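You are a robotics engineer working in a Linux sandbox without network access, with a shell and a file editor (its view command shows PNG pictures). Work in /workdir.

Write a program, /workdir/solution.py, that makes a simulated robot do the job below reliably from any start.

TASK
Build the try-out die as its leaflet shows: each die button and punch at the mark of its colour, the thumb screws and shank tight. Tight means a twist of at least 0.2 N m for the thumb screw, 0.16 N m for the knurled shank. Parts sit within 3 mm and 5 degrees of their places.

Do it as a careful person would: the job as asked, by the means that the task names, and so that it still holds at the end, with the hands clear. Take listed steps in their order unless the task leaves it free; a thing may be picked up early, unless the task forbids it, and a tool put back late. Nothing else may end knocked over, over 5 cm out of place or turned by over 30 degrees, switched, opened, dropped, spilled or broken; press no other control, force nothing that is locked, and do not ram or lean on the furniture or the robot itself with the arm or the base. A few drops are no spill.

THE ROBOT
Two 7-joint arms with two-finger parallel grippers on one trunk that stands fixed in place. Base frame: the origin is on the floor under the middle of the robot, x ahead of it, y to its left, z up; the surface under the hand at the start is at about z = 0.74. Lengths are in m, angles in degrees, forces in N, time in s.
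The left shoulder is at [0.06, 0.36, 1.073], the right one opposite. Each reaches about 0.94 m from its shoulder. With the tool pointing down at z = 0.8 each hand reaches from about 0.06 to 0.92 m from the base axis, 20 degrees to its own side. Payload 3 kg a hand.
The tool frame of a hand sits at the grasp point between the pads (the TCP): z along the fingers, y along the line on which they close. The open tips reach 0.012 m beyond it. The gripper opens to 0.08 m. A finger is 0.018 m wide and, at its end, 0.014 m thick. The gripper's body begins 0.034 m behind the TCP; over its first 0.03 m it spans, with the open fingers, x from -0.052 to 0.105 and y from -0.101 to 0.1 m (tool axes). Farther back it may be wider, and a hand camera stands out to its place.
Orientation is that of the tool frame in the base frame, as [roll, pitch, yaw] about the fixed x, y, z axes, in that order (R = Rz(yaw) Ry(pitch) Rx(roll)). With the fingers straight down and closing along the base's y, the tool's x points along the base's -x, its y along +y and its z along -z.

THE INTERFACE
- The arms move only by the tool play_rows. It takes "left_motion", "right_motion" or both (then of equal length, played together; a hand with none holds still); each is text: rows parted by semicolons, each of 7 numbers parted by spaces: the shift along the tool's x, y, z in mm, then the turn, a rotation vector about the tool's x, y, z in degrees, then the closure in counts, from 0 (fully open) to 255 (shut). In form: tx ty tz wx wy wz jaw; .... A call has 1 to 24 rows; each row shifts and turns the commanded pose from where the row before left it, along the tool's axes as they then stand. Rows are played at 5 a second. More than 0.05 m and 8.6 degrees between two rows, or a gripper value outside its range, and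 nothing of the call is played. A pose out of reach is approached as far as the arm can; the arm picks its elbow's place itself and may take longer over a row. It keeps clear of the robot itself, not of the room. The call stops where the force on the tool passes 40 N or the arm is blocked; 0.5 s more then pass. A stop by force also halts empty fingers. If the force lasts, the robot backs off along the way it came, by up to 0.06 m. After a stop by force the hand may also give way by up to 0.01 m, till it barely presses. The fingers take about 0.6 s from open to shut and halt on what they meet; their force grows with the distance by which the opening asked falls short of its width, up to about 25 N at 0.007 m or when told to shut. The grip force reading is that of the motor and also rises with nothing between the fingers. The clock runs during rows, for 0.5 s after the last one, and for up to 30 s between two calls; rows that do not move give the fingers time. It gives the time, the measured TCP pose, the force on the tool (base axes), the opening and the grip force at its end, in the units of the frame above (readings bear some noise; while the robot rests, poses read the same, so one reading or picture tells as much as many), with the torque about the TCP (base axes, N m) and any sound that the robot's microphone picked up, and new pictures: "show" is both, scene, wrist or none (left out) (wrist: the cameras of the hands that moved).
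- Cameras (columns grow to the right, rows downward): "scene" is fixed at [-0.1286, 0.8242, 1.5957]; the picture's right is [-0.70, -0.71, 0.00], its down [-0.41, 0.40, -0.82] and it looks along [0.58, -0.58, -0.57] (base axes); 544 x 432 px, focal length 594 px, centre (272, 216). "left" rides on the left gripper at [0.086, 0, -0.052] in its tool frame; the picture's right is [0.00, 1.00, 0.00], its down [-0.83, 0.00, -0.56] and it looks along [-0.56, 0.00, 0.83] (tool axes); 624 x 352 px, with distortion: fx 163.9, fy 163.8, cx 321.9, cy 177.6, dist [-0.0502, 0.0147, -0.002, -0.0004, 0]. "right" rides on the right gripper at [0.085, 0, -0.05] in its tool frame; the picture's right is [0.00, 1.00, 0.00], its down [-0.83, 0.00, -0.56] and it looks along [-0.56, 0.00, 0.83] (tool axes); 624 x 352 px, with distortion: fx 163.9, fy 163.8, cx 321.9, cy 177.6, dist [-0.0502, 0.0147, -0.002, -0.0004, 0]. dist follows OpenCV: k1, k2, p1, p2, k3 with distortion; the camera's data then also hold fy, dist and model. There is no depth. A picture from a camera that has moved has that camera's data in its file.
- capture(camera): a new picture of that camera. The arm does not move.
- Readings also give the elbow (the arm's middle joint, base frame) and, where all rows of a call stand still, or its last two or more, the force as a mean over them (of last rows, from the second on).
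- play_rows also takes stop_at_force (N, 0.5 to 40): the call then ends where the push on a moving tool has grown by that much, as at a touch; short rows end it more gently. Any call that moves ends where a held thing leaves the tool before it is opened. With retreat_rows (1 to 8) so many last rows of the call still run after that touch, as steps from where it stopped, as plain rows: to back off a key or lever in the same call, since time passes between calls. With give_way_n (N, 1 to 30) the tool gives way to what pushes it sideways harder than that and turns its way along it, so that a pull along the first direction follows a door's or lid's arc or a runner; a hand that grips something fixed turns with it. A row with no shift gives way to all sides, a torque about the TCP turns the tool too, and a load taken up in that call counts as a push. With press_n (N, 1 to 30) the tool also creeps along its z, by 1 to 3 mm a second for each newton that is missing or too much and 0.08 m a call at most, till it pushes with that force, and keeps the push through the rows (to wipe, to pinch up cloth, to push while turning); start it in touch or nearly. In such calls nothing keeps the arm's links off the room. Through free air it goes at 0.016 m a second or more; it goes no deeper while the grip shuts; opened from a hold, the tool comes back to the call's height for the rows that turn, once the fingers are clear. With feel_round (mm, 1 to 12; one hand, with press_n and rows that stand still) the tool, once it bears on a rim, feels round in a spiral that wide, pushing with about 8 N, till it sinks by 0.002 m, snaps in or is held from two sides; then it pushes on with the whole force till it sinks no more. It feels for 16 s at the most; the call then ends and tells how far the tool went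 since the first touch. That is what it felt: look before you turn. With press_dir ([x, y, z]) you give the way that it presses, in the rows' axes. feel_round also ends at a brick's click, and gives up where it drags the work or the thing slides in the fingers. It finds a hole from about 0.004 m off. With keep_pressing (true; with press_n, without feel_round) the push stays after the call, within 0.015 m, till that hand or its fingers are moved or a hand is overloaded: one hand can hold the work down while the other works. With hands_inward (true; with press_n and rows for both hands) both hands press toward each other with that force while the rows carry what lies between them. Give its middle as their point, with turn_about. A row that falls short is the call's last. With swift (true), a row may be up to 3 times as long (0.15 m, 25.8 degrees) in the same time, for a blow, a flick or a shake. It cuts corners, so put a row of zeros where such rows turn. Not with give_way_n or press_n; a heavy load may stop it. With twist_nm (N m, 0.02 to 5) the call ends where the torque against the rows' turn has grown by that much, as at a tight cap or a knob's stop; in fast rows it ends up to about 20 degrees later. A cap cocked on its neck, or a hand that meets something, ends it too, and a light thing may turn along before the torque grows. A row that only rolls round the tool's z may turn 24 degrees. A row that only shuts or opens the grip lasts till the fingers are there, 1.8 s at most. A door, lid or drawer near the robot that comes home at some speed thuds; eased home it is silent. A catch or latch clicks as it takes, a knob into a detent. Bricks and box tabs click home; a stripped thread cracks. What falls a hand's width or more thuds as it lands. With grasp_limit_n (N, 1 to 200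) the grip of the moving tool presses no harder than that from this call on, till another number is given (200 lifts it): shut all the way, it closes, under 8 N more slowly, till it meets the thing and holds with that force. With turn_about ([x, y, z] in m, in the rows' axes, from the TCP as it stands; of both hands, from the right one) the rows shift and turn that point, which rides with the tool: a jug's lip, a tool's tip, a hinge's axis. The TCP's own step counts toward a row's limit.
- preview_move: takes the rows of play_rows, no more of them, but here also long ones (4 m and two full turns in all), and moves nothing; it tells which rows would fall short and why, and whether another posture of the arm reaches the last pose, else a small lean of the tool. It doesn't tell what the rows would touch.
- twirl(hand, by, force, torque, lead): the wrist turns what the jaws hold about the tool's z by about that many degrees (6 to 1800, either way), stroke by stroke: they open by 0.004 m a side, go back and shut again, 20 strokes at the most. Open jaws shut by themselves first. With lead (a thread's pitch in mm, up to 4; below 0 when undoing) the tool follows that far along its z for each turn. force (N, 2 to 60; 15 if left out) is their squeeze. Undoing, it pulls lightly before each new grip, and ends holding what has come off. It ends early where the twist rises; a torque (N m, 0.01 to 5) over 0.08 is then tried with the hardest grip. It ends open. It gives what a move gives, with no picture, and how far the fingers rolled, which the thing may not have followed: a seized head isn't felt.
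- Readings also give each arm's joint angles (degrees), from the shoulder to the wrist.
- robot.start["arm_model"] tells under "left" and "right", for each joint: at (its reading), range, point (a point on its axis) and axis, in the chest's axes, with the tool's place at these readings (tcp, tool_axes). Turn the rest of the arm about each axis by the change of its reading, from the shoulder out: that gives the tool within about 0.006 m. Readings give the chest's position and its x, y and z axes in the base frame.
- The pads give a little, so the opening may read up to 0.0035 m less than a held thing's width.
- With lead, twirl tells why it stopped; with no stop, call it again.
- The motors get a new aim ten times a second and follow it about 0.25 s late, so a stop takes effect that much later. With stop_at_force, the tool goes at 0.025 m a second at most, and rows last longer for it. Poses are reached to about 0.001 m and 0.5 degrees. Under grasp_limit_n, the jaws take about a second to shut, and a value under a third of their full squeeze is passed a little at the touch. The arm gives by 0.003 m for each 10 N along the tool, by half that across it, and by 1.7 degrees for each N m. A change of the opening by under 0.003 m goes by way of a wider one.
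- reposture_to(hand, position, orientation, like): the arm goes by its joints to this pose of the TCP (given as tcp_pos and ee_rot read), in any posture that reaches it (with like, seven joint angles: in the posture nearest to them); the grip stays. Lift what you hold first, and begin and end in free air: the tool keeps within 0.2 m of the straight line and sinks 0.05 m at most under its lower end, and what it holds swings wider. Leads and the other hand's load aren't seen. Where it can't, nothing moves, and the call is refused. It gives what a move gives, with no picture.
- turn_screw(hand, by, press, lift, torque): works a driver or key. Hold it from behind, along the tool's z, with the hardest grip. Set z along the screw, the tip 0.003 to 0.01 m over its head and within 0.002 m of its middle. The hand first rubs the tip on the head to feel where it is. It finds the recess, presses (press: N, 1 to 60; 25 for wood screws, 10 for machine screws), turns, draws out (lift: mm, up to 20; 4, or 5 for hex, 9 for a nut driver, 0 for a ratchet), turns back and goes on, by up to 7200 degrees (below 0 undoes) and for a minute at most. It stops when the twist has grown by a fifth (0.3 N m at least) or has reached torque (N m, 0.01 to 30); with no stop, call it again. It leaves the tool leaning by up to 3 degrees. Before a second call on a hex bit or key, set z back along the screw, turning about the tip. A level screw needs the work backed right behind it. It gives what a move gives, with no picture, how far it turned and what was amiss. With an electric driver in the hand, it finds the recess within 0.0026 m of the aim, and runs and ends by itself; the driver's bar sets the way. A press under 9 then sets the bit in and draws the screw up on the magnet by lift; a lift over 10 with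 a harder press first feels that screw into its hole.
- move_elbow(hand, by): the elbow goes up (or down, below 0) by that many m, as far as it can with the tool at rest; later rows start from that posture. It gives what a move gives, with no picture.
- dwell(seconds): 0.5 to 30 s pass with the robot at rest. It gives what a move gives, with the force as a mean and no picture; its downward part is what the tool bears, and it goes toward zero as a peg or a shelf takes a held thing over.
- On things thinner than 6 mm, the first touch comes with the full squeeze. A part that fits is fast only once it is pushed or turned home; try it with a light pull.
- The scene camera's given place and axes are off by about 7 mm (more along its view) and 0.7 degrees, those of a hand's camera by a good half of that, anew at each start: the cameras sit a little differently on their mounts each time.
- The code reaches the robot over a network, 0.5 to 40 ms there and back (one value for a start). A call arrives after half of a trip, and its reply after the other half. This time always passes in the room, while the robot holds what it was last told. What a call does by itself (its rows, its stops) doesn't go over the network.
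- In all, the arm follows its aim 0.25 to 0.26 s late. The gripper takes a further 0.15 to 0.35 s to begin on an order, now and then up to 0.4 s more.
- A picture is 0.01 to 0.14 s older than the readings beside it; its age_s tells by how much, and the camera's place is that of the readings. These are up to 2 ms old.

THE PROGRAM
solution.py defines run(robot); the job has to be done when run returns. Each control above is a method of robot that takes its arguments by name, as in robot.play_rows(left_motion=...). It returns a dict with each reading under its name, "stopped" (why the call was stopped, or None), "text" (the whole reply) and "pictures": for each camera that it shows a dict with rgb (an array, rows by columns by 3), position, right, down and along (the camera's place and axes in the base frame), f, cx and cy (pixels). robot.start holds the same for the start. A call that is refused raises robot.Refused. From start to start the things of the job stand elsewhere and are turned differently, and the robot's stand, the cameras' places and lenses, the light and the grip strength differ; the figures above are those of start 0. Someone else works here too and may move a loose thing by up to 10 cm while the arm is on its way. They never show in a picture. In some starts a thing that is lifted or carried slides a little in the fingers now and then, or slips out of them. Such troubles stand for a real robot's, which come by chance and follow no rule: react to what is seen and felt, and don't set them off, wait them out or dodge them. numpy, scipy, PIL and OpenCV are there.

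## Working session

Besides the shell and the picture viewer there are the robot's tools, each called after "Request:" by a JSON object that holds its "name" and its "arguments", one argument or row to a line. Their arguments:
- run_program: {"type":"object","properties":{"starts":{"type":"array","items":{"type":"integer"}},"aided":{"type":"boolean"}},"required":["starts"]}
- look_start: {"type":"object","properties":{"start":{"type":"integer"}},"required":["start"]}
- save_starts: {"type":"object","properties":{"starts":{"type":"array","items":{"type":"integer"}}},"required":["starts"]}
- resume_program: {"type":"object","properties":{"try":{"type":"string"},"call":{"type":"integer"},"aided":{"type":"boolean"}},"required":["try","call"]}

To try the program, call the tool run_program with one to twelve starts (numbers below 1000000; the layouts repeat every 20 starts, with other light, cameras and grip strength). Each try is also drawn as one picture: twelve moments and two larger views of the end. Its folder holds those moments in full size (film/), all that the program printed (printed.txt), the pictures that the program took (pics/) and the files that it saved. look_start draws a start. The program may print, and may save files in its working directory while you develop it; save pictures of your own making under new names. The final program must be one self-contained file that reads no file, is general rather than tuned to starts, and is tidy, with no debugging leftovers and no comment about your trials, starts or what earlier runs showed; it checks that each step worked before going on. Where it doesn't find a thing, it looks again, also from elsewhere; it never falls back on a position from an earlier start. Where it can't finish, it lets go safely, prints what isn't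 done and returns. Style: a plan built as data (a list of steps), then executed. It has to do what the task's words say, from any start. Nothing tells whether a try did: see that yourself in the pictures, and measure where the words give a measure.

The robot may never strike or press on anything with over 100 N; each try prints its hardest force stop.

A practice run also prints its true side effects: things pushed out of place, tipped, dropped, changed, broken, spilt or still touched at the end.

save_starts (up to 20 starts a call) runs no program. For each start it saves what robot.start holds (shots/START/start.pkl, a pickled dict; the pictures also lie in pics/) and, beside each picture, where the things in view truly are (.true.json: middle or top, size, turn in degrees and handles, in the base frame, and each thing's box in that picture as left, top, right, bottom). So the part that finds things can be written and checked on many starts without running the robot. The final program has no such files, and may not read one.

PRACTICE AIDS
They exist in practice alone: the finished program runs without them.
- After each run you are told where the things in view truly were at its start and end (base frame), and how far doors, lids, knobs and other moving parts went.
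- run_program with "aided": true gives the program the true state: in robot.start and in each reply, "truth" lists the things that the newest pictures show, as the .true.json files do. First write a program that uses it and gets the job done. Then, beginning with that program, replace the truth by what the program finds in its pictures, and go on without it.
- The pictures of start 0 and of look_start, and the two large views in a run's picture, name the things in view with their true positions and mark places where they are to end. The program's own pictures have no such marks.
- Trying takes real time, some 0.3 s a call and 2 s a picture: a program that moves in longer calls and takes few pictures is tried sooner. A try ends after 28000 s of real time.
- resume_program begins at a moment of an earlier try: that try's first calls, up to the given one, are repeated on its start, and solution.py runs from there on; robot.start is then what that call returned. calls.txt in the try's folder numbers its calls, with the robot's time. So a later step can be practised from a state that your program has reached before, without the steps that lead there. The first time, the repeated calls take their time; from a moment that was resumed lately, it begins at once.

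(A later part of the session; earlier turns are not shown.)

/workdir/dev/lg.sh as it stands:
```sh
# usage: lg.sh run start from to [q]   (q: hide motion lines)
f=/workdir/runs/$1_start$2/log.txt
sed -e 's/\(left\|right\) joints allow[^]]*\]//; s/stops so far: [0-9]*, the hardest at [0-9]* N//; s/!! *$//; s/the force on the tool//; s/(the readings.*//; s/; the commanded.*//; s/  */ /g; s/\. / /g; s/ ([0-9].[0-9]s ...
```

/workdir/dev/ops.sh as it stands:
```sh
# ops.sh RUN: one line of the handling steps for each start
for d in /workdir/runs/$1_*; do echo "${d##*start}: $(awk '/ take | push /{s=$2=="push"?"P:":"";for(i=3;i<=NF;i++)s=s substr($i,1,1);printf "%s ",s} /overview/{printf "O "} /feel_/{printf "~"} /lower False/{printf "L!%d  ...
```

```bash
cd /workdir; sh dev/ops.sh 028; sh dev/lg.sh 028 122 330 450 | tail -70
```

```text
112: O gdb bdb sdb T!393 sdb bc bc gp T!670 gp ds ds pp T!973 P:pp pp gp bp sp tp ts ts ks T!2009 ks ks ~~~L!2199 ~~~L!2266 ~~~L!2334 T!2335 ks tthac3 OK 2549
121: O gdb bdb sdb T!320 sdb bc P:bc bc bc gp ds ds T!863 ds pp gp bp sp T!1226 sp tp ts ts ks tthac3 OK 2086
122: O gdb bdb sdb T!407 T!425 T!443 
124: O gdb bdb sdb bc bc gp ds ds pp gp bp sp tp ts ts ks tthac2 OK 1805
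126: O gdb bdb sdb sdb bc bc T!570 bc gp ds ds pp sp gp O gp bp sp tp ts ts ks tthac2 OK 2126
127: O gdb bdb sdb sp bc bc gp ds T!717 ds ds pp gp T!1006 gp gp bp sp tp ts ts ks tthac2 OK 2050
128: O gdb bdb sdb bc bc gp ds ds pp gp bp sp sp tp ts ts ks tthac2 OK 1911
129: O gdb bdb sdb bc bc gp ds ds T!735 O ds ds pp gp bp sp tp ts ts ks ~tthac3 OK 2080
138: O gdb bdb sdb bc bc gp ds ds pp P:gp P:gp gp W!948 gp bp sp tp ts ts ks tthac2 OK 1950
139: O gdb bdb sdb bc T!422 bc bc gp ds O ds pp gp T!971 gp bp sp tp ts ts ks tthac2 OK 1956
 353.4  play_ r 1 stop_=10 [613.1 199.3 801.6] F [-1.0, 0.4, 0.5] w 30.3
 355.8  play_ r 9 stop_=8 [611.8 199.7 771 ] F [0.3, -0.7, -0.4] w 30.3
 356.5  play_ r 1 stop_=10 [612.7 200 771.2] F [-0.4, -1.0, -0.2] w 30.3
 357.6  play_ r 1 [612.7 199.9 771.1] F [0.2, -0.4, -0.2] w 14.8 [ 39 72 13 49 -14 61 -164.]
 360.2  play_ r 10 [613.4 199.7 800.2] F [0.6, 0.0, -0.9] w 14.8 [ 38 67 14 52 -14 61 -164.]
 361.2  view 44
 361.2 check_load silver die button [613.5 199.7 781 ] y-145.6 t0.3 err [ 0.5 -0.3 0 ] trueT 0 hold [ 0.1 0 19.1] y180.0 t180.0
 361.2 put silver die button
 367.5  play_ r 24 [659.1 -56.2 826.2] F [-0.5, 0.3, 0.2] w 14.8 [ 32 40 -5 98 5 42 -99.]
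 372.4  play_ r 22 [ 651.6 -239.2 797.1] F [-0.3, 0.3, 0.4] w 14.8 [ 29 36 -17 114 18 33 -59.]
 373.5  view 45
 373.5 check_load silver die button [ 651.5 -239.3 777.9] y58.5 t0.1 err [-0.5 -0.3 -0.1] trueT 0 hold [ 0.1 0 19.1] y180.0 t180.0
 373.5 confirm_die die shoe [ 650.1 -213.9 740 ] y-92.0 t0.0 err [ 0.1 0.1 -0.5] trueT 0
 375.5  play_ r 5 stop_=10 [ 649.1 -238.3 783.7] F [0.2, -1.0, -0.6] w 14.8
 376.2  play_ r 1 stop_=10 [ 649.6 -239.6 784.8] F [0.0, 0.2, 0.4] w 14.8
 376.9  play_ r 1 stop_=10 [ 648.8 -238.2 783.6] F [-0.1, 0.3, -0.4] w 14.8
 377.7  play_ r 1 stop_=10 [ 648.9 -238.5 784.6] F [0.5, 0.1, -0.7] w 14.8
 379.6  play_ r 7 give_=2 stop_=10 [ 649.7 -239.2 776.8] F [0.4, -0.3, 0.1] w 14.8
 379.6 lower True
 379.6 let_go
 381.0  play_ r 1 [ 649.7 -239 776.4] F [-0.1, 0.2, 0.3] w 24.9 [ 28 38 -16 114 19 31 -59.]
 383.2  play_ r 7 [ 650 -238.9 817.5] F [0.4, 0.4, 0.0] w 24.9 [ 30 33 -18 115 17 35 -58.]
 383.2 holds True silver die button [ 649.2 -238.9 754 ] y58.0 t0.0 err [ -2.8 0.1 -24 ] trueT 0 off [0 0 0.]
 384.6  play_ r 1 [ 649.9 -238.9 817.5] F [0.7, 0.4, 0.1] w 79.9 [ 30 33 -18 115 17 35 -58.]
 385.4  play_ r 1 [ 660.1 -221.5 838.4] F [-0.1, -0.5, -0.2] w 79.9 [ 30 32 -18 112 16 38 -57.]
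 386.4  view 46
 388.3  play_ r 5 [ 647.5 -139.8 839.2] F [-0.2, 0.8, 0.1] w 79.9 [ 39 34 -19 109 16 39 -35.]
 389.3  view 47
 392.6  play_ r 12 [ 674.4 -144 839.6] F [-0.3, 0.6, -0.1] w 79.9 [ 23 35 -4 104 4 41 -103.]
 393.6  view 48
 393.6 find_die die shoe [ 649.8 -214 740 ] y-91.9 t0.0
 393.6 went_down True silver die button [ 649 -238.9 754 ] y58.0 t0.0
 393.6 STEP fit the brass collar cpu 103
 400.4  play_ r 13 [ 449.5 -213.3 802.6] F [0.6, 0.0, -0.2] w 79.9 [ 21 13 -0 152 -2 14 -128.]
 401.4  view 49
 403.4  play_ r 6 [ 473.9 -187.4 802.1] F [0.0, 0.4, 0.5] w 79.9 [ 17 17 5 146 -4 17 -155.]
 404.5  view 50
 406.4  play_ r 5 [ 473.5 -118.7 801.3] F [-0.4, 0.2, -0.1] w 79.9 [ 24 20 6 141 -6 20 -145.]
 407.4  view 51
 407.4 lock_on die shoe 0.04
 407.4 PRINT fit the brass collar: the die shoe is not in sight
 407.4 recover
 411.6  play_ r 8 [ 582.9 -195.5 889.3] F [-0.2, -0.3, -0.2] w 79.9 [ 15 16 3 128 -2 36 -146.]
 412.6  view 52
 414.5  play_ r 5 [ 612.5 -276.9 889.8] F [-0.8, 0.2, 0.3] w 79.9 [ 10 17 -2 125 1 38 -157.]
 415.5  view 53
 415.5 find_die die shoe [ 650.1 -214.3 740 ] y-92.0 t0.0
 418.3  play_ r 9 [ 472.6 -187.4 800.6] F [0.2, -0.2, 1.3] w 79.9 [ 18 17 4 146 -4 17 -154.]
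 419.3  view 54
 421.2  play_ r 5 [ 475.1 -119.3 803.2] F [0.6, -0.4, 0.0] w 79.9 [ 26 20 4 141 -3 20 -148.]
 422.2  view 55
 424.5  play_ r 7 [ 472.8 -256.8 801.5] F [-0.7, 0.4, 0.9] w 79.9 [ 10 14 4 151 -3 15 -164.]
 425.5  view 56
 425.5 lock_on die shoe 0.00
 425.5 PRINT fit the brass collar: the die shoe is not in sight
 425.5 recover
 429.4  play_ r 7 [ 580 -214.2 889.8] F [-0.4, -0.1, 0.1] w 79.9 [ 10 14 5 130 -3 36 -162.]
 430.4  view 57
 432.4  play_ r 5 [ 613.6 -152.2 888.3] F [0.3, -0.3, -0.7] w 79.9 [ 14 22 6 118 -4 40 -172.]
 433.4  view 58
 433.4 find_die die shoe [ 650.2 -214.3 740 ] y-91.8 t0.0
 436.0  play_ r 8 [ 473.2 -187.6 802.8] F [0.1, -0.6, -0.9] w 79.9 [ 17 16 5 146 -5 17 -154.]
 437.1  view 59
 439.0  play_ r 5 [ 473.4 -258.1 800.3] F [-0.3, 0.1, 0.0] w 79.9 [ 9 15 4 150 -4 15 -163.]
 440.0  view 60
 442.3  play_ r 7 [ 459 -138.9 803.6] F [-0.7, -0.6, -0.2] w 79.9 [ 20 17 8 145 -8 18 -160.]
 443.3  view 61
 443.3 lock_on die shoe 0.00
 443.3 PRINT fit the brass collar: the die shoe is not in sight
 443.3 Traceback (most recent call last):
```

View /workdir/runs/028_start122/film.png

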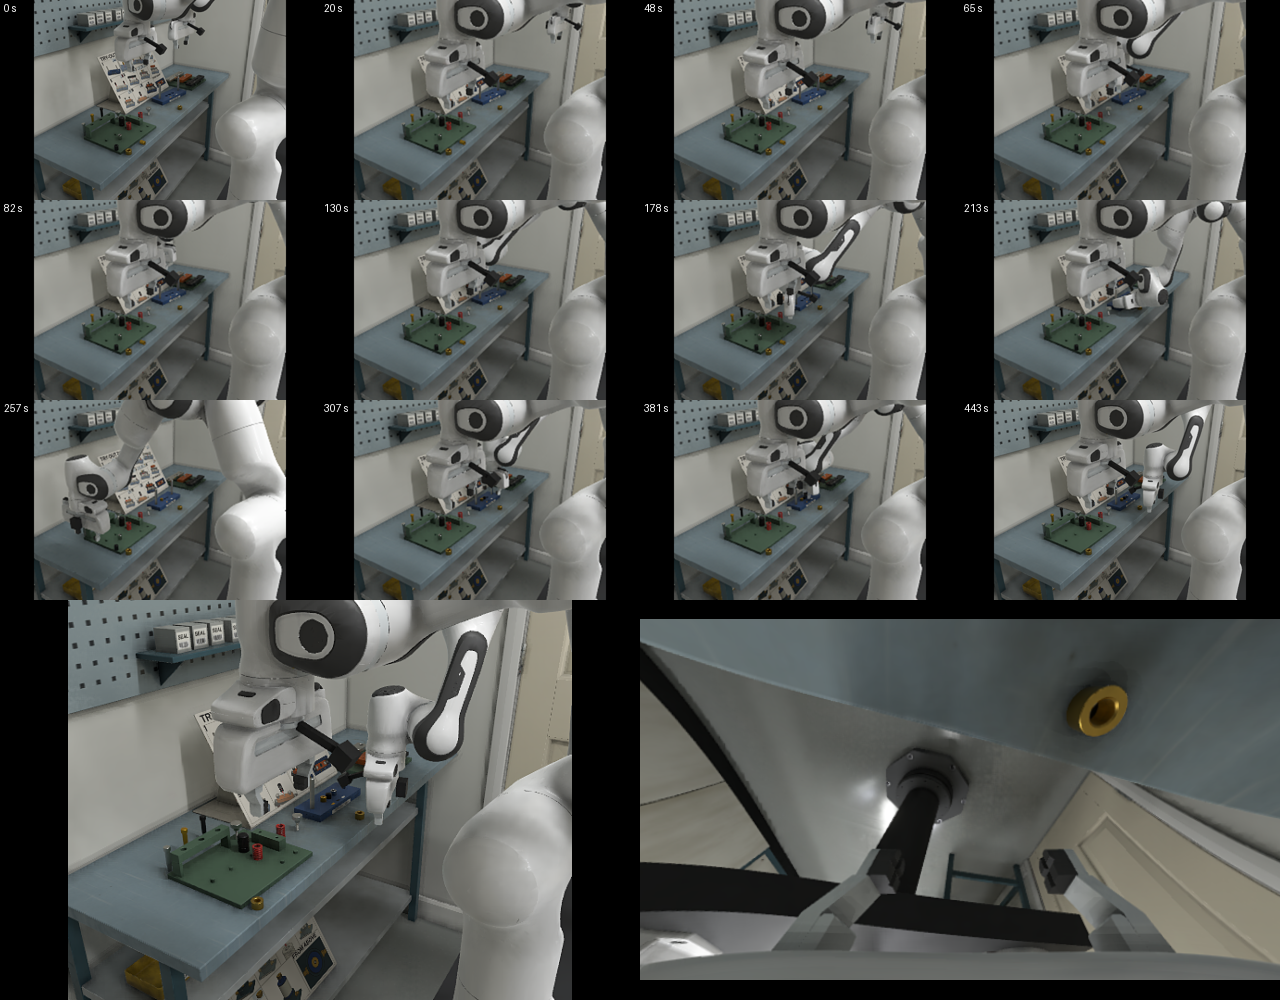

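```bash
cd /workdir && sh dev/lg.sh 028 112 1960 2480 q | cut -c1-190; sh dev/lg.sh 028 112 2125 2205 | cut -c1-170
```

```text
1963.5 went_down True thumb screw [600.5 -68.2 822 ] y87.4 t0.0 err [ 0.5 -0.2 0 ] trueT 0
1963.5 STEP fit the knurled shank cpu 338
1987.6 plan_transfer knurled shank [668.8 229.5 752.2] y-7.9 t0.0 left cost 0.0 lean 0 hold [-0 0 34.] y180.0 t180.0 out [ 0 0 30.]
1987.6 take knurled shank
2001.7 lock_on knurled shank 0.46
2001.7 check_load knurled shank [667.8 229.3 782.3] y-8.1 t0.4 hold [ 0.2 0 34.3] y180.0 t180.0
2001.7 put knurled shank
2009.0  play_ l 14 [666.2 -42.5 855.5] F [0.7, -0.4, -0.4] w 0.0 [ 11 51 31 80 -28 56 -115.] !! stopped in row 5 (left hand): the held thing left the tool
2009.0 PRINT fit the knurled shank: the knurled shank slipped
2009.0 recover
2021.6 lock_on die shoe 0.47
2046.0 plan_transfer knurled shank [641.7 6.1 752.7] y-122.7 t90.4 BLOCKED
2046.0 plan_transfer knurled shank [641.7 6.1 752.7] y-122.7 t90.4 BLOCKED
2046.0 plan_transfer knurled shank [641.7 6.1 752.7] y-122.7 t90.4 left cost 16.3 lean 15 hold [ 6 -20 10.] y180.0 t90.0 out [ 0 0 30.]
2046.0 take knurled shank
2077.6 lock_on knurled shank 0.45
2077.6 check_load knurled shank [641.2 7.7 782.9] y-121.6 t90.2 hold [ 6.2 -20 9.5] y180.0 t90.0
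2086.9 lock_on knurled shank 0.48
2086.9 check_load knurled shank [560.2 268.4 779.6] y-90.1 t90.4 hold [ 6.2 -20 9.5] y180.0 t90.0
2092.2 lower True
2105.2 plan_transfer knurled shank [561.7 262.7 764.6] y-54.5 t89.0 left cost 2.6 lean 29 hold [23.4 0 20.5] y180.0 t120.0 out [ 0 0 30.]
2105.2 take knurled shank
2123.2 lock_on knurled shank 0.30
2123.2 check_load knurled shank [561.5 264 795.2] y1.2 t88.9 hold [23.8 0 20.5] y180.0 t120.0
2123.2 put knurled shank
2135.6 lock_on knurled shank 0.41
2135.6 check_load knurled shank [ 599 -116.6 869.4] y-122.8 t0.2 hold [23.8 0 20.5] y180.0 t120.0
2141.0  play_ l 8 give_=2 stop_=10 [ 601.3 -111.3 887.8] F [-0.2, -0.5, 0.3] w 24.1 !! stopped in row 6 (left hand): changed by as much as was asked
2142.5  play_ l 7 give_=2 stop_=10 [ 601.4 -111.2 887.8] F [-1.1, 1.0, 0.7] w 24.1 !! stopped in row 5 (left hand): changed by as much as was asked
2159.6  play_ l 5 press=8 feel_=4 [ 602.2 -110.9 887.7] F [0.4, -1.0, 5.1] w 24.1 !! the left tool went since the first touch: [0.0005, 0.0, -0.0001]
2161.1  play_ l 7 give_=2 stop_=10 [ 602.4 -110.7 887.7] F [-0.5, 0.4, 0.9] w 24.1 !! stopped in row 5 (left hand): changed by as much as was asked
2178.0  play_ l 5 press=8 feel_=8 [ 608.7 -111.2 888 ] F [-0.1, 3.0, 6.8] w 24.1 !! the left tool went since the first touch: [0.0062, -0.0003, 0.0]
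2179.6  play_ l 7 give_=2 stop_=10 [ 609.1 -111.1 888 ] F [0.3, 1.3, 3.0] w 24.1 !! stopped in row 6 (left hand): changed by as much as was asked
2197.6  play_ l 5 press=8 feel_=8 [ 603.7 -105.7 888 ] F [-1.2, 0.3, 5.0] w 24.1 !! the left tool went since the first touch: [0.0025, 0.006, 0.0001]
2199.0  play_ l 7 give_=2 stop_=10 [ 604 -105.6 888 ] F [0.7, 0.2, -0.3] w 24.1 !! stopped in row 5 (left hand): changed by as much as was asked
2199.0 lower False
2202.6 lock_on knurled shank 0.38
2202.6 check_load knurled shank [ 598 -116.4 870.3] y-122.6 t0.3 hold [23.8 0 20.5] y180.0 t120.0
2208.6  play_ l 8 give_=2 stop_=10 [ 602.1 -111.1 887.8] F [-0.8, -0.1, 0.3] w 24.1 !! stopped in row 6 (left hand): changed by as much as was asked
2210.1  play_ l 7 give_=2 stop_=10 [ 602.4 -111 887.8] F [-0.8, 0.4, 1.3] w 24.1 !! stopped in row 5 (left hand): changed by as much as was asked
2227.2  play_ l 5 press=8 feel_=4 [ 602.9 -111 887.8] F [-0.1, 1.5, 6.1] w 24.1 !! the left tool went since the first touch: [0.0005, -0.0002, -0.0001]
2228.6  play_ l 7 give_=2 stop_=10 [ 603 -111 887.8] F [0.5, 0.2, 2.0] w 24.1 !! stopped in row 5 (left hand): changed by as much as was asked
2245.5  play_ l 5 press=8 feel_=8 [ 609 -111.9 887.9] F [-0.4, 2.6, 6.5] w 24.1 !! the left tool went since the first touch: [0.0059, -0.0009, 0.0]
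2247.1  play_ l 7 give_=2 stop_=10 [ 609.5 -111.8 887.9] F [0.0, 0.3, 1.9] w 24.1 !! stopped in row 6 (left hand): changed by as much as was asked
2264.9  play_ l 5 press=8 feel_=8 [ 602.2 -105.5 887.9] F [-3.2, 0.2, 7.8] w 24.1 !! the left tool went since the first touch: [0.0003, 0.0058, 0.0]
2266.4  play_ l 7 give_=2 stop_=10 [ 602.5 -105.2 887.8] F [-0.6, 1.0, 0.3] w 24.1 !! stopped in row 5 (left hand): changed by as much as was asked
2266.4 lower False
2270.0 lock_on knurled shank 0.43
2270.0 check_load knurled shank [ 599.4 -116.9 871.3] y-122.6 t0.1 hold [23.8 0 20.5] y180.0 t120.0
2276.1  play_ l 8 give_=2 stop_=10 [ 602.2 -110.8 887.9] F [-0.3, 0.2, 0.6] w 24.1 !! stopped in row 6 (left hand): changed by as much as was asked
2277.6  play_ l 7 give_=2 stop_=10 [ 602.5 -110.7 887.9] F [-0.5, 0.6, 1.9] w 24.1 !! stopped in row 5 (left hand): changed by as much as was asked
2294.7  play_ l 5 press=8 feel_=4 [ 602.9 -111.1 887.8] F [0.5, 1.4, 6.2] w 24.1 !! the left tool went since the first touch: [0.0004, -0.0003, 0.0]
2296.2  play_ l 7 give_=2 stop_=10 [ 603.2 -110.5 887.9] F [0.9, 0.3, 0.9] w 24.1 !! stopped in row 5 (left hand): changed by as much as was asked
2313.1  play_ l 5 press=8 feel_=8 [ 609.6 -110.3 887.8] F [-0.1, 3.3, 7.8] w 24.1 !! the left tool went since the first touch: [0.0065, 0.0, 0.0]
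2314.7  play_ l 7 give_=2 stop_=10 [ 610 -110.4 887.7] F [0.4, 0.4, 1.7] w 24.1 !! stopped in row 6 (left hand): changed by as much as was asked
2332.5  play_ l 5 press=8 feel_=8 [ 609.1 -112.8 887.7] F [-1.1, 2.2, 5.8] w 24.1 !! the left tool went since the first touch: [0.0066, -0.0007, 0.0]
2334.0  play_ l 7 give_=2 stop_=10 [ 609.3 -112.9 887.7] F [0.3, -0.1, 0.7] w 24.1 !! stopped in row 5 (left hand): changed by as much as was asked
2334.0 lower False
2335.7 PRINT fit the knurled shank: the knurled shank does not go in
2335.7 recover
2346.6 lock_on knurled shank 0.27
2346.6 check_load knurled shank [561.8 262.4 794.9] y-61.2 t89.2 hold [23.8 0 20.5] y180.0 t120.0
2353.4 lower True
2382.2 plan_transfer knurled shank [600.4 263.4 764.6] y-101.1 t89.6 left cost 2.8 lean 0 hold [-34 0 3.] y0.0 t90.0 out [ 0 0 30.]
2382.2 take knurled shank
2398.3 lock_on knurled shank 0.33
2398.3 check_load knurled shank [601.1 263.8 794.5] y0.6 t89.7 hold [-34 0 3.6] y0.0 t90.0
2398.3 put knurled shank
2410.7 lock_on knurled shank 0.42
2410.7 check_load knurled shank [ 596.6 -116.6 869 ] y177.3 t0.3 hold [-37.1 0 3.7] y2.1 t90.0
2414.9 lower True
2418.1 holds True knurled shank [ 598.6 -116.1 849 ] y177.4 t0.0 off [0 0 0.]
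2433.9 went_down True knurled shank [ 598.7 -115.9 849 ] y177.4 t0.0
2433.9 STEP tighten the knurled shank cpu 392
2129.2  play_ l 24 [649.1 22.6 841.5] F [0.6, -0.4, -1.5] w 24.1 [ -3 48 30 94 23 50 -71.]
2133.2  play_ l 17 [ 602.4 -111.6 900.4] F [0.8, -0.3, -1.2] w 24.1 [ -5 60 48 84 23 58 -110.]
2134.6  move_ l 1 by=0.03936684817567615 [ 602.4 -111.7 900.6] F [-0.3, -0.2, -1.2] w 24.1
2135.6  view 224
2135.6 lock_on knurled shank 0.41
2135.6 check_load knurled shank [ 599 -116.6 869.4] y-122.8 t0.2 hold [23.8 0 20.5] y180.0 t120.0
2135.6 confirm_die die shoe [ 598.2 -115.9 740 ] y-92.3 t0.0 err [ 0.2 0.1 -0.5] trueT 0
2137.8  play_ l 5 stop_=10 [ 601.8 -112.1 890.1] F [0.4, -0.9, -3.1] w 24.1
2138.6  play_ l 1 stop_=10 [ 601.8 -112.2 889.4] F [0.2, 0.0, -0.7] w 24.1
2139.3  play_ l 1 stop_=10 [ 601.4 -111.3 890.2] F [-0.5, -0.9, -1.0] w 24.1
2141.0  play_ l 8 give_=2 stop_=10 [ 601.3 -111.3 887.8] F [-0.2, -0.5, 0.3] w 24.1 !! stopped in row 6 (left hand): changed by as much as was asked
2142.5  play_ l 7 give_=2 stop_=10 [ 601.4 -111.2 887.8] F [-1.1, 1.0, 0.7] w 24.1 !! stopped in row 5 (left hand): changed by as much as was asked
2159.6  play_ l 5 press=8 feel_=4 [ 602.2 -110.9 887.7] F [0.4, -1.0, 5.1] w 24.1 !! the left tool went since the first touch: [0.0005, 0.0, -0.0001]
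2161.1  play_ l 7 give_=2 stop_=10 [ 602.4 -110.7 887.7] F [-0.5, 0.4, 0.9] w 24.1 !! stopped in row 5 (left hand): changed by as much as was asked
2178.0  play_ l 5 press=8 feel_=8 [ 608.7 -111.2 888 ] F [-0.1, 3.0, 6.8] w 24.1 !! the left tool went since the first touch: [0.0062, -0.0003, 0.0]
2179.6  play_ l 7 give_=2 stop_=10 [ 609.1 -111.1 888 ] F [0.3, 1.3, 3.0] w 24.1 !! stopped in row 6 (left hand): changed by as much as was asked
2180.4  play_ l 1 [ 600.8 -111.5 888.5] F [0.2, 0.5, -2.0] w 24.1 [ 14 51 20 82 50 66 -122.]
2197.6  play_ l 5 press=8 feel_=8 [ 603.7 -105.7 888 ] F [-1.2, 0.3, 5.0] w 24.1 !! the left tool went since the first touch: [0.0025, 0.006, 0.0001]
2199.0  play_ l 7 give_=2 stop_=10 [ 604 -105.6 888 ] F [0.7, 0.2, -0.3] w 24.1 !! stopped in row 5 (left hand): changed by as much as was asked
2199.0 lower False
2200.7  play_ l 6 give_=2 [ 604.5 -105.4 899.8] F [-0.1, 0.1, -1.2] w 24.1
2201.5  play_ l 1 [ 601.1 -111.7 901.2] F [-0.2, 0.9, -1.1] w 24.1 [ 13 50 22 82 48 67 -121.]
2202.6  view 225
2202.6 lock_on knurled shank 0.38
2202.6 check_load knurled shank [ 598 -116.4 870.3] y-122.6 t0.3 hold [23.8 0 20.5] y180.0 t120.0
2202.6 confirm_die die shoe [ 598.4 -115.9 740 ] y-92.2 t0.0 err [ 0.4 0.1 -0.5] trueT 0
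2204.8  play_ l 5 stop_=10 [ 602.1 -112.1 889.9] F [-0.1, 0.3, -1.3] w 24.1
```

```bash
cd /workdir && sed -n 195,318p src/30_vision.py; cat src/40_arm.py
```

```text
            for body in bodies:
                points, normals, offsets, clarity = match_edges(view, body, others, span)
                moved = view.project(points[:, None] + np.eye(3) * 1e-5) - view.project(points)[:, None]
                slope = np.einsum("nij,nj->ni", moved, normals) / 1e-5
                effect = np.zeros((len(points), len(freedoms), 6))
                effect[:, index] = np.c_[slope, np.cross(points - bodies[0].middle, slope)] @ free.T
                if view.camera in cameras:
                    slope, local = slope @ view.pose[:3, :3], apply(inverse(view.pose), points)
                    column = len(groups) + cameras.index(view.camera)
                    effect[:, column] = -np.c_[slope, np.cross(local, slope)] @ MOUNT_FREEDOM.T
                effect = effect.reshape(len(points), len(total))
                weight = clarity / (1 + (offsets / (0.3 * span)) ** 2) / max(span / 1.5, 1) ** 2
                normal, pull = normal + effect.T @ (effect * weight[:, None]), pull + effect.T @ (weight * offsets)
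        change = np.linalg.solve(normal, pull)
        total += change
        steps = [part @ free for part, free in zip(change.reshape(-1, 6), freedoms)]
        for (bodies, _), step in zip(groups, steps):
            move_together(bodies, nudged(frame(bodies[0].middle), step) @ shifted(bodies[0].pose, -bodies[0].middle))
        for camera, step in zip(cameras, steps[len(groups):]):
            camera.mount = camera.mount @ nudged(np.eye(4), step)


def agreement(bodies, views, others):
    """The share of the bodies' edges that lie on edges in the views."""
    offsets, clarity = np.hstack([match_edges(view, body, [*others, *bodies], 2)[2:] for view in views for body in bodies])
    return np.sum(clarity * np.exp(-offsets ** 2)) / (len(offsets) + 10)


def lock_on(bodies, free, views, others, guesses=()):
    """Aligns bodies that move as one: from where they are, else also from poses round about. Gives the agreement."""
    def aligned(pose, span):
        move_together(bodies, pose)
        align([(bodies, free)], views, others, np.geomspace(span, 1.5, 4 + span // 3))
        return agreement(bodies, views, others), bodies[0].pose

    before, dice = bodies[0].pose, np.random.default_rng(0)
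    share, pose = aligned(before, 4)
    if share < 0.6:
        guesses = [before, *guesses, *(nudged(before, step) for step in dice.normal(size=(8, 6)) @ free)]
        rival = max((aligned(guess, 18) for guess in guesses), key=lambda option: option[0])
        if rival[0] > share + 0.04:
            share, pose = rival
    move_together(bodies, pose)
    return share


def coverage(kind, poses, backdrops, place):
    """For each pose near a place: the area that looks like the kind less the area that does not, and the area in sight."""
    every = 1 + len(kind.shape.skin[0]) // 450
    points, normals, bores = (samples[::every] for samples in kind.shape.skin)
    points, normals = apply(poses, points), normals @ np.swapaxes(poses[:, :3, :3], 1, 2)
    score, whole = 0, 0
    for backdrop in backdrops:
        to_eye = backdrop.eye - points
        squareness = np.einsum("psk,psk->ps", to_eye, normals)
        area = np.maximum(squareness, 0) / norm(to_eye) ** 3
        sheens = np.where(bores, BORE, 2 * squareness * normals[..., 2] > to_eye[..., 2]) if kind.is_round else None
        seen, votes = backdrop.evidence(points, kind.colour, sheens)
        score, whole = score + np.sum(area * votes, 1), whole + np.sum(area * seen, 1)
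    patch = every * kind.shape.spacing ** 2 / sum(norm(backdrop.eye - place) ** -2 for backdrop in backdrops)
    return score * patch, whole * patch


def likeness(body, backdrops):
    """How well the views bear out a body: 1 if it is plainly there, -1 if it is plainly not, 0 if it is hidden."""
    score, whole = coverage(body.kind, body.pose[None], backdrops, body.middle)
    return score[0] / (whole[0] + 15 * MM ** 2)


def is_there(body, backdrops):
    """Whether the views bear out a body, and at least two of them each by itself."""
    return likeness(body, backdrops) > 0.25 and sum(likeness(body, [backdrop]) > 0.2 for backdrop in backdrops) > 1


def sightings(colour, backdrops, grid, blur):
    """The places of a grid where two or more views agree on something new of that colour, the plainest first."""
    votes, voters, loudest = 0, 0.3, 0
    for backdrop in backdrops:
        seen, value = backdrop.evidence(grid, colour)
        weight = np.minimum(0.25 / norm(grid - backdrop.eye), 1) ** 2
        votes, voters, loudest = votes + weight * value, voters + weight * seen, np.maximum(loudest, weight * value)
    share = ndimage.gaussian_filter(np.maximum((votes - loudest) / voters, 0), blur)
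    peaks = (share == ndimage.maximum_filter(share, np.round(4 * np.array(blur) + 1).astype(int))) & (share > 0.02)
    return grid[peaks][np.argsort(-share[peaks])]


def slant(kind, poses):
    """By how many degrees each pose is off standing or lying on a flat place."""
    offs = np.degrees(np.arccos(np.clip(poses[:, 2, 2:3], -1, 1))) - (0, *kind.lies, 180)
    return offs[np.arange(len(offs)), np.abs(offs).argmin(1)]


def plausibility(kind, poses, backdrops, place, support):
    """The coverage of each pose, less something where it leans, floats over its support or is sunk in it."""
    shape, score = kind.shape, coverage(kind, poses, backdrops, place)[0]
    if support:
        feelers = apply(poses, np.vstack([shape.hull[::3], np.linspace(shape.low, shape.high, 9) * UP]))
        gap = np.min([body.distance(feelers, 20 * MM) for body in support], axis=(0, 2))
        score -= 0.15 * np.abs(score) * (np.abs(slant(kind, poses)) > 5) + np.maximum(np.abs(gap) - MM, 0) * shape.reach
    return score


def best_poses(kind, seeds, free, backdrops, support, rounds=14):
    """Improves the likeliest of these poses by random trials. Gives those that differ, the best first."""
    shape, dice, place = kind.shape, np.random.default_rng(0), apply(seeds[0], kind.shape.middle)
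    poses, scores = seeds, plausibility(kind, seeds, backdrops, place, support)
    for size, count in zip(np.geomspace(1, 0.1, rounds), np.geomspace(24, 4, rounds).astype(int)):
        order = np.argsort(-scores)
        best_of_each_tilt = np.sort(np.unique(np.round(poses[order, 2, 2] * 2.6), return_index=True)[1])
        order = np.r_[order[best_of_each_tilt], np.delete(order, best_of_each_tilt)][:count]
        tried = np.repeat(poses[order], 100 // len(order), 0)
        steps = dice.normal(size=(len(tried), 6)) * (dice.random((len(tried), 6)) < 0.7) @ free * size
        middles = apply(tried, [shape.middle])[:, 0] + steps[:, :3]
        tried[:, :3, :3] = Rotation.from_rotvec(steps[:, 3:]).as_matrix() @ tried[:, :3, :3]
        slight = np.radians(slant(kind, tried))[:, None]
        righting = unit(np.cross(tried[:, :3, 2], UP)) * slight * (np.abs(slight) * shape.reach < 4 * MM)
        tried[:, :3, :3] = Rotation.from_rotvec(righting).as_matrix() @ tried[:, :3, :3]
        tried[:, :3, 3] = middles - tried[:, :3, :3] @ shape.middle
        rated = np.c_[scores[order], plausibility(kind, tried, backdrops, place, support).reshape(len(order), -1)]
        tried = np.concatenate([poses[order, None], tried.reshape(len(order), -1, 4, 4)], 1)
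        poses, scores = tried[np.arange(len(order)), rated.argmax(1)], rated.max(1)
    poses = poses[np.argsort(-scores)]
    ends = apply(poses, [shape.low * UP, shape.high * UP]).reshape(-1, 6)
    return [pose for index, pose in enumerate(poses) if np.all(norm(ends[:index] - ends[index]) > 4 * MM)]


# ------------------------------------------------------------------ the arms

class Trouble(Exception):
    """Something did not go as it should; the step may be tried again."""


class Linkage:
    """The joints of one arm."""

    def __init__(self, model, chest):
        self.zero = np.array(model["at"])
        self.low, self.high = np.transpose(model["range"])
        self.pivots = apply(chest, model["point"])
        self.axes = unit(np.array(model["axis"])) @ chest[:3, :3].T
        self.tool = chest @ frame(model["tcp"], Rotation.from_matrix(np.transpose(model["tool_axes"])).as_matrix())
        self.shoulder = self.pivots[0]

    def forward(self, joints):
        """For each row of joint angles: the tool's pose, and the pivots and axes of the joints."""
        motion, pivots, axes = np.tile(np.eye(4), (len(joints), 1, 1)), [], []
        for pivot, axis, angles in zip(self.pivots, self.axes, np.radians(joints - self.zero).T):
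            pivots.append(motion[:, :3, :3] @ pivot + motion[:, :3, 3])
            axes.append(motion[:, :3, :3] @ axis)
            motion[:, :3, :3] = motion[:, :3, :3] @ Rotation.from_rotvec(np.outer(angles, axis)).as_matrix()
            motion[:, :3, 3] = pivots[-1] - motion[:, :3, :3] @ pivot
        return motion @ self.tool, np.stack(pivots, 1), np.stack(axes, 1)

    def solve(self, poses):
        """For each tool pose: joint angles with the elbow up, and by how many degrees they are within limits."""
        poses = np.array(poses)
        joints = np.tile(self.zero, (len(poses), 1))
        for round_ in range(28):
            now, pivots, axes = self.forward(joints)
            along = now[:, :3, 2]
            twist = np.arctan2(np.sum(now[:, :3, 1] * poses[:, :3, 0] - now[:, :3, 0] * poses[:, :3, 1], 1),
                               np.sum(now[:, :3, :2] * poses[:, :3, :2], (1, 2)))
            error = np.c_[4 * (poses - now)[:, :3, 3], np.cross(along, poses[:, :3, 2]) + along * twist[:, None]]
            effect = np.concatenate([4 * np.cross(axes, now[:, None, :3, 3] - pivots), axes], 2)
            ease = np.radians(-joints) * [0, 0, 0.5, 0, 0.1, 0, 0] * (round_ < 20)
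            ease[:, 6] = twist * np.sum(along * axes[:, 6], 1)
            error -= np.einsum("njk,nj->nk", effect, ease)
            push = np.linalg.solve(effect.transpose(0, 2, 1) @ effect + 0.004 * np.eye(6), error[..., None])
            step = (effect @ push)[..., 0]
            joints = joints + np.degrees(ease + step / np.maximum(1, norm(step) / 0.35)[:, None])
        middle = (self.low + self.high) / 2
        joints = middle + wrapped(joints - middle)
        to_limits = np.minimum(joints - self.low, self.high - joints) + (0, 0, 0, 3, 0, 0, 0)  # the elbow may fold up
        slack = np.minimum(to_limits.min(1), np.abs(joints[:, 3]) - 38)
        return joints, np.where(norm(error) < 0.01, slack, -90)


class Arm:
    """One arm: what it last read, what it holds, and its moves."""

    def __init__(self, robot, name):
        start = robot.start
        self.robot, self.name = robot, name
        self.linkage = Linkage(start["arm_model"][name], frame(start["chest position"], np.transpose(start["chest axes"])))
        self.rest = frame(self.linkage.shoulder * (1, 1.1, 1) + (0.3, 0, 0)) @ DOWN
        self.opening = self.width = OPEN
        self.load = None  # the body in the fingers, with its pose in the tool's frame
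        self.snags = []   # the grasps that have failed
        self.read(start)
        self.camera = Camera(start["pictures"][name], self.pose)

    def read(self, reply):
        def reading(key):
            return np.array(reply[f"{self.name}_{key}"])

        before = self.width
        self.pose = frame(reading("tcp_pos"), Rotation.from_euler("xyz", reading("ee_rot"), degrees=True).as_matrix())
        self.width, self.joints, self.stopped = float(reading("grip_width")), reading("joint angles"), reply["stopped"]
        if self.load and (self.is_shut or self.width < before - 4 * MM):
            raise Trouble(f"the {self.load.kind.name} slipped")
        return reply

    def distance(self, points):
        return norm((points - self.linkage.shoulder)[..., :2])

    @property
    def is_shut(self):
        return self.width < 2.5 * MM

    @property
    def held(self):
        return Body(self.load.kind, self.pose @ self.load.pose)

    @property
    def at_rest(self):
        return mismatch(self.pose, self.rest) < 0.03

    def play(self, poses, **options):
        """Goes through these poses, one to a row, till a call is stopped."""
        jaw = round(255 * (1 - self.opening / OPEN))
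        steps = [step_between(np.eye(4), inverse(a) @ b) for a, b in zip([self.pose, *poses], poses)]
        rows = [" ".join(f"{value:.3f}" for value in (*step[:3] / MM, *np.degrees(step[3:]))) + f" {jaw}" for step in steps]
        for first in range(0, len(rows), 24):
            self.read(self.robot.play_rows(**{f"{self.name}_motion": ";".join(rows[first:first + 24])}, **options))
            if self.stopped:
                return

    def move(self, *targets, pace=0.03, **options):
        """Goes along straight lines through these poses, by at most `pace` metres in a row."""
        self.play(along_lines([self.pose, *targets], pace, 8), **options)

    def settle(self, target, within=0.5 * MM):
        """Goes to a pose close by, and takes up what the joints have left over."""
        for _ in range(4):
            if mismatch(self.pose, target) > within:
                self.move(target, pace=5 * MM, stop_at_force=10)
                if self.stopped:
                    return

    def swivel(self, target):
        """Turns on the spot to a pose, the way round that the wrist can go."""
        halfway = self.linkage.forward((self.joints + self.linkage.solve([target])[0]) / 2)[0][0]
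        self.move(frame(target[:3, 3], halfway[:3, :3]), target)

    def raise_elbow(self):
        """Brings the elbow back up, where the plans take it to be."""
        joints, slack = self.linkage.solve([self.pose])
        now, wanted = self.linkage.forward(np.vstack([self.joints, joints]))[1][:, 3, 2]
        if slack[0] > 0 and wanted - now > 0.015:
            self.read(self.robot.move_elbow(hand=self.name, by=float(wanted - now)))

    def untwist(self):
        """At rest, brings the joints back to the posture that the plans take them to have."""
        angles = Rotation.from_matrix(self.rest[:3, :3]).as_euler("xyz", degrees=True)
        self.read(self.robot.reposture_to(hand=self.name, position=self.rest[:3, 3].tolist(), orientation=angles.tolist(),
                                          like=self.linkage.solve([self.rest])[0][0].tolist()))

    def grip(self, opening):
        if opening != self.opening:
            self.opening = opening
            self.play([self.pose])

    def twirl(self, torque, lead):
        """Turns what is between the fingers in, by three turns at most. Gives the twist that ended it, if one did."""
        self.read(self.robot.twirl(hand=self.name, by=1080, force=30, torque=torque, lead=lead))
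        slipping = re.search(r"at about ([\d.]+) N m", self.stopped or "")
        return float(slipping[1]) if slipping else torque * ("torque asked" in (self.stopped or ""))

    def look(self):
        self.read(self.robot.dwell(seconds=0.5))
        return View(self.robot.capture(camera=self.name)["pictures"][self.name], self.camera, self.pose, self.width)
```

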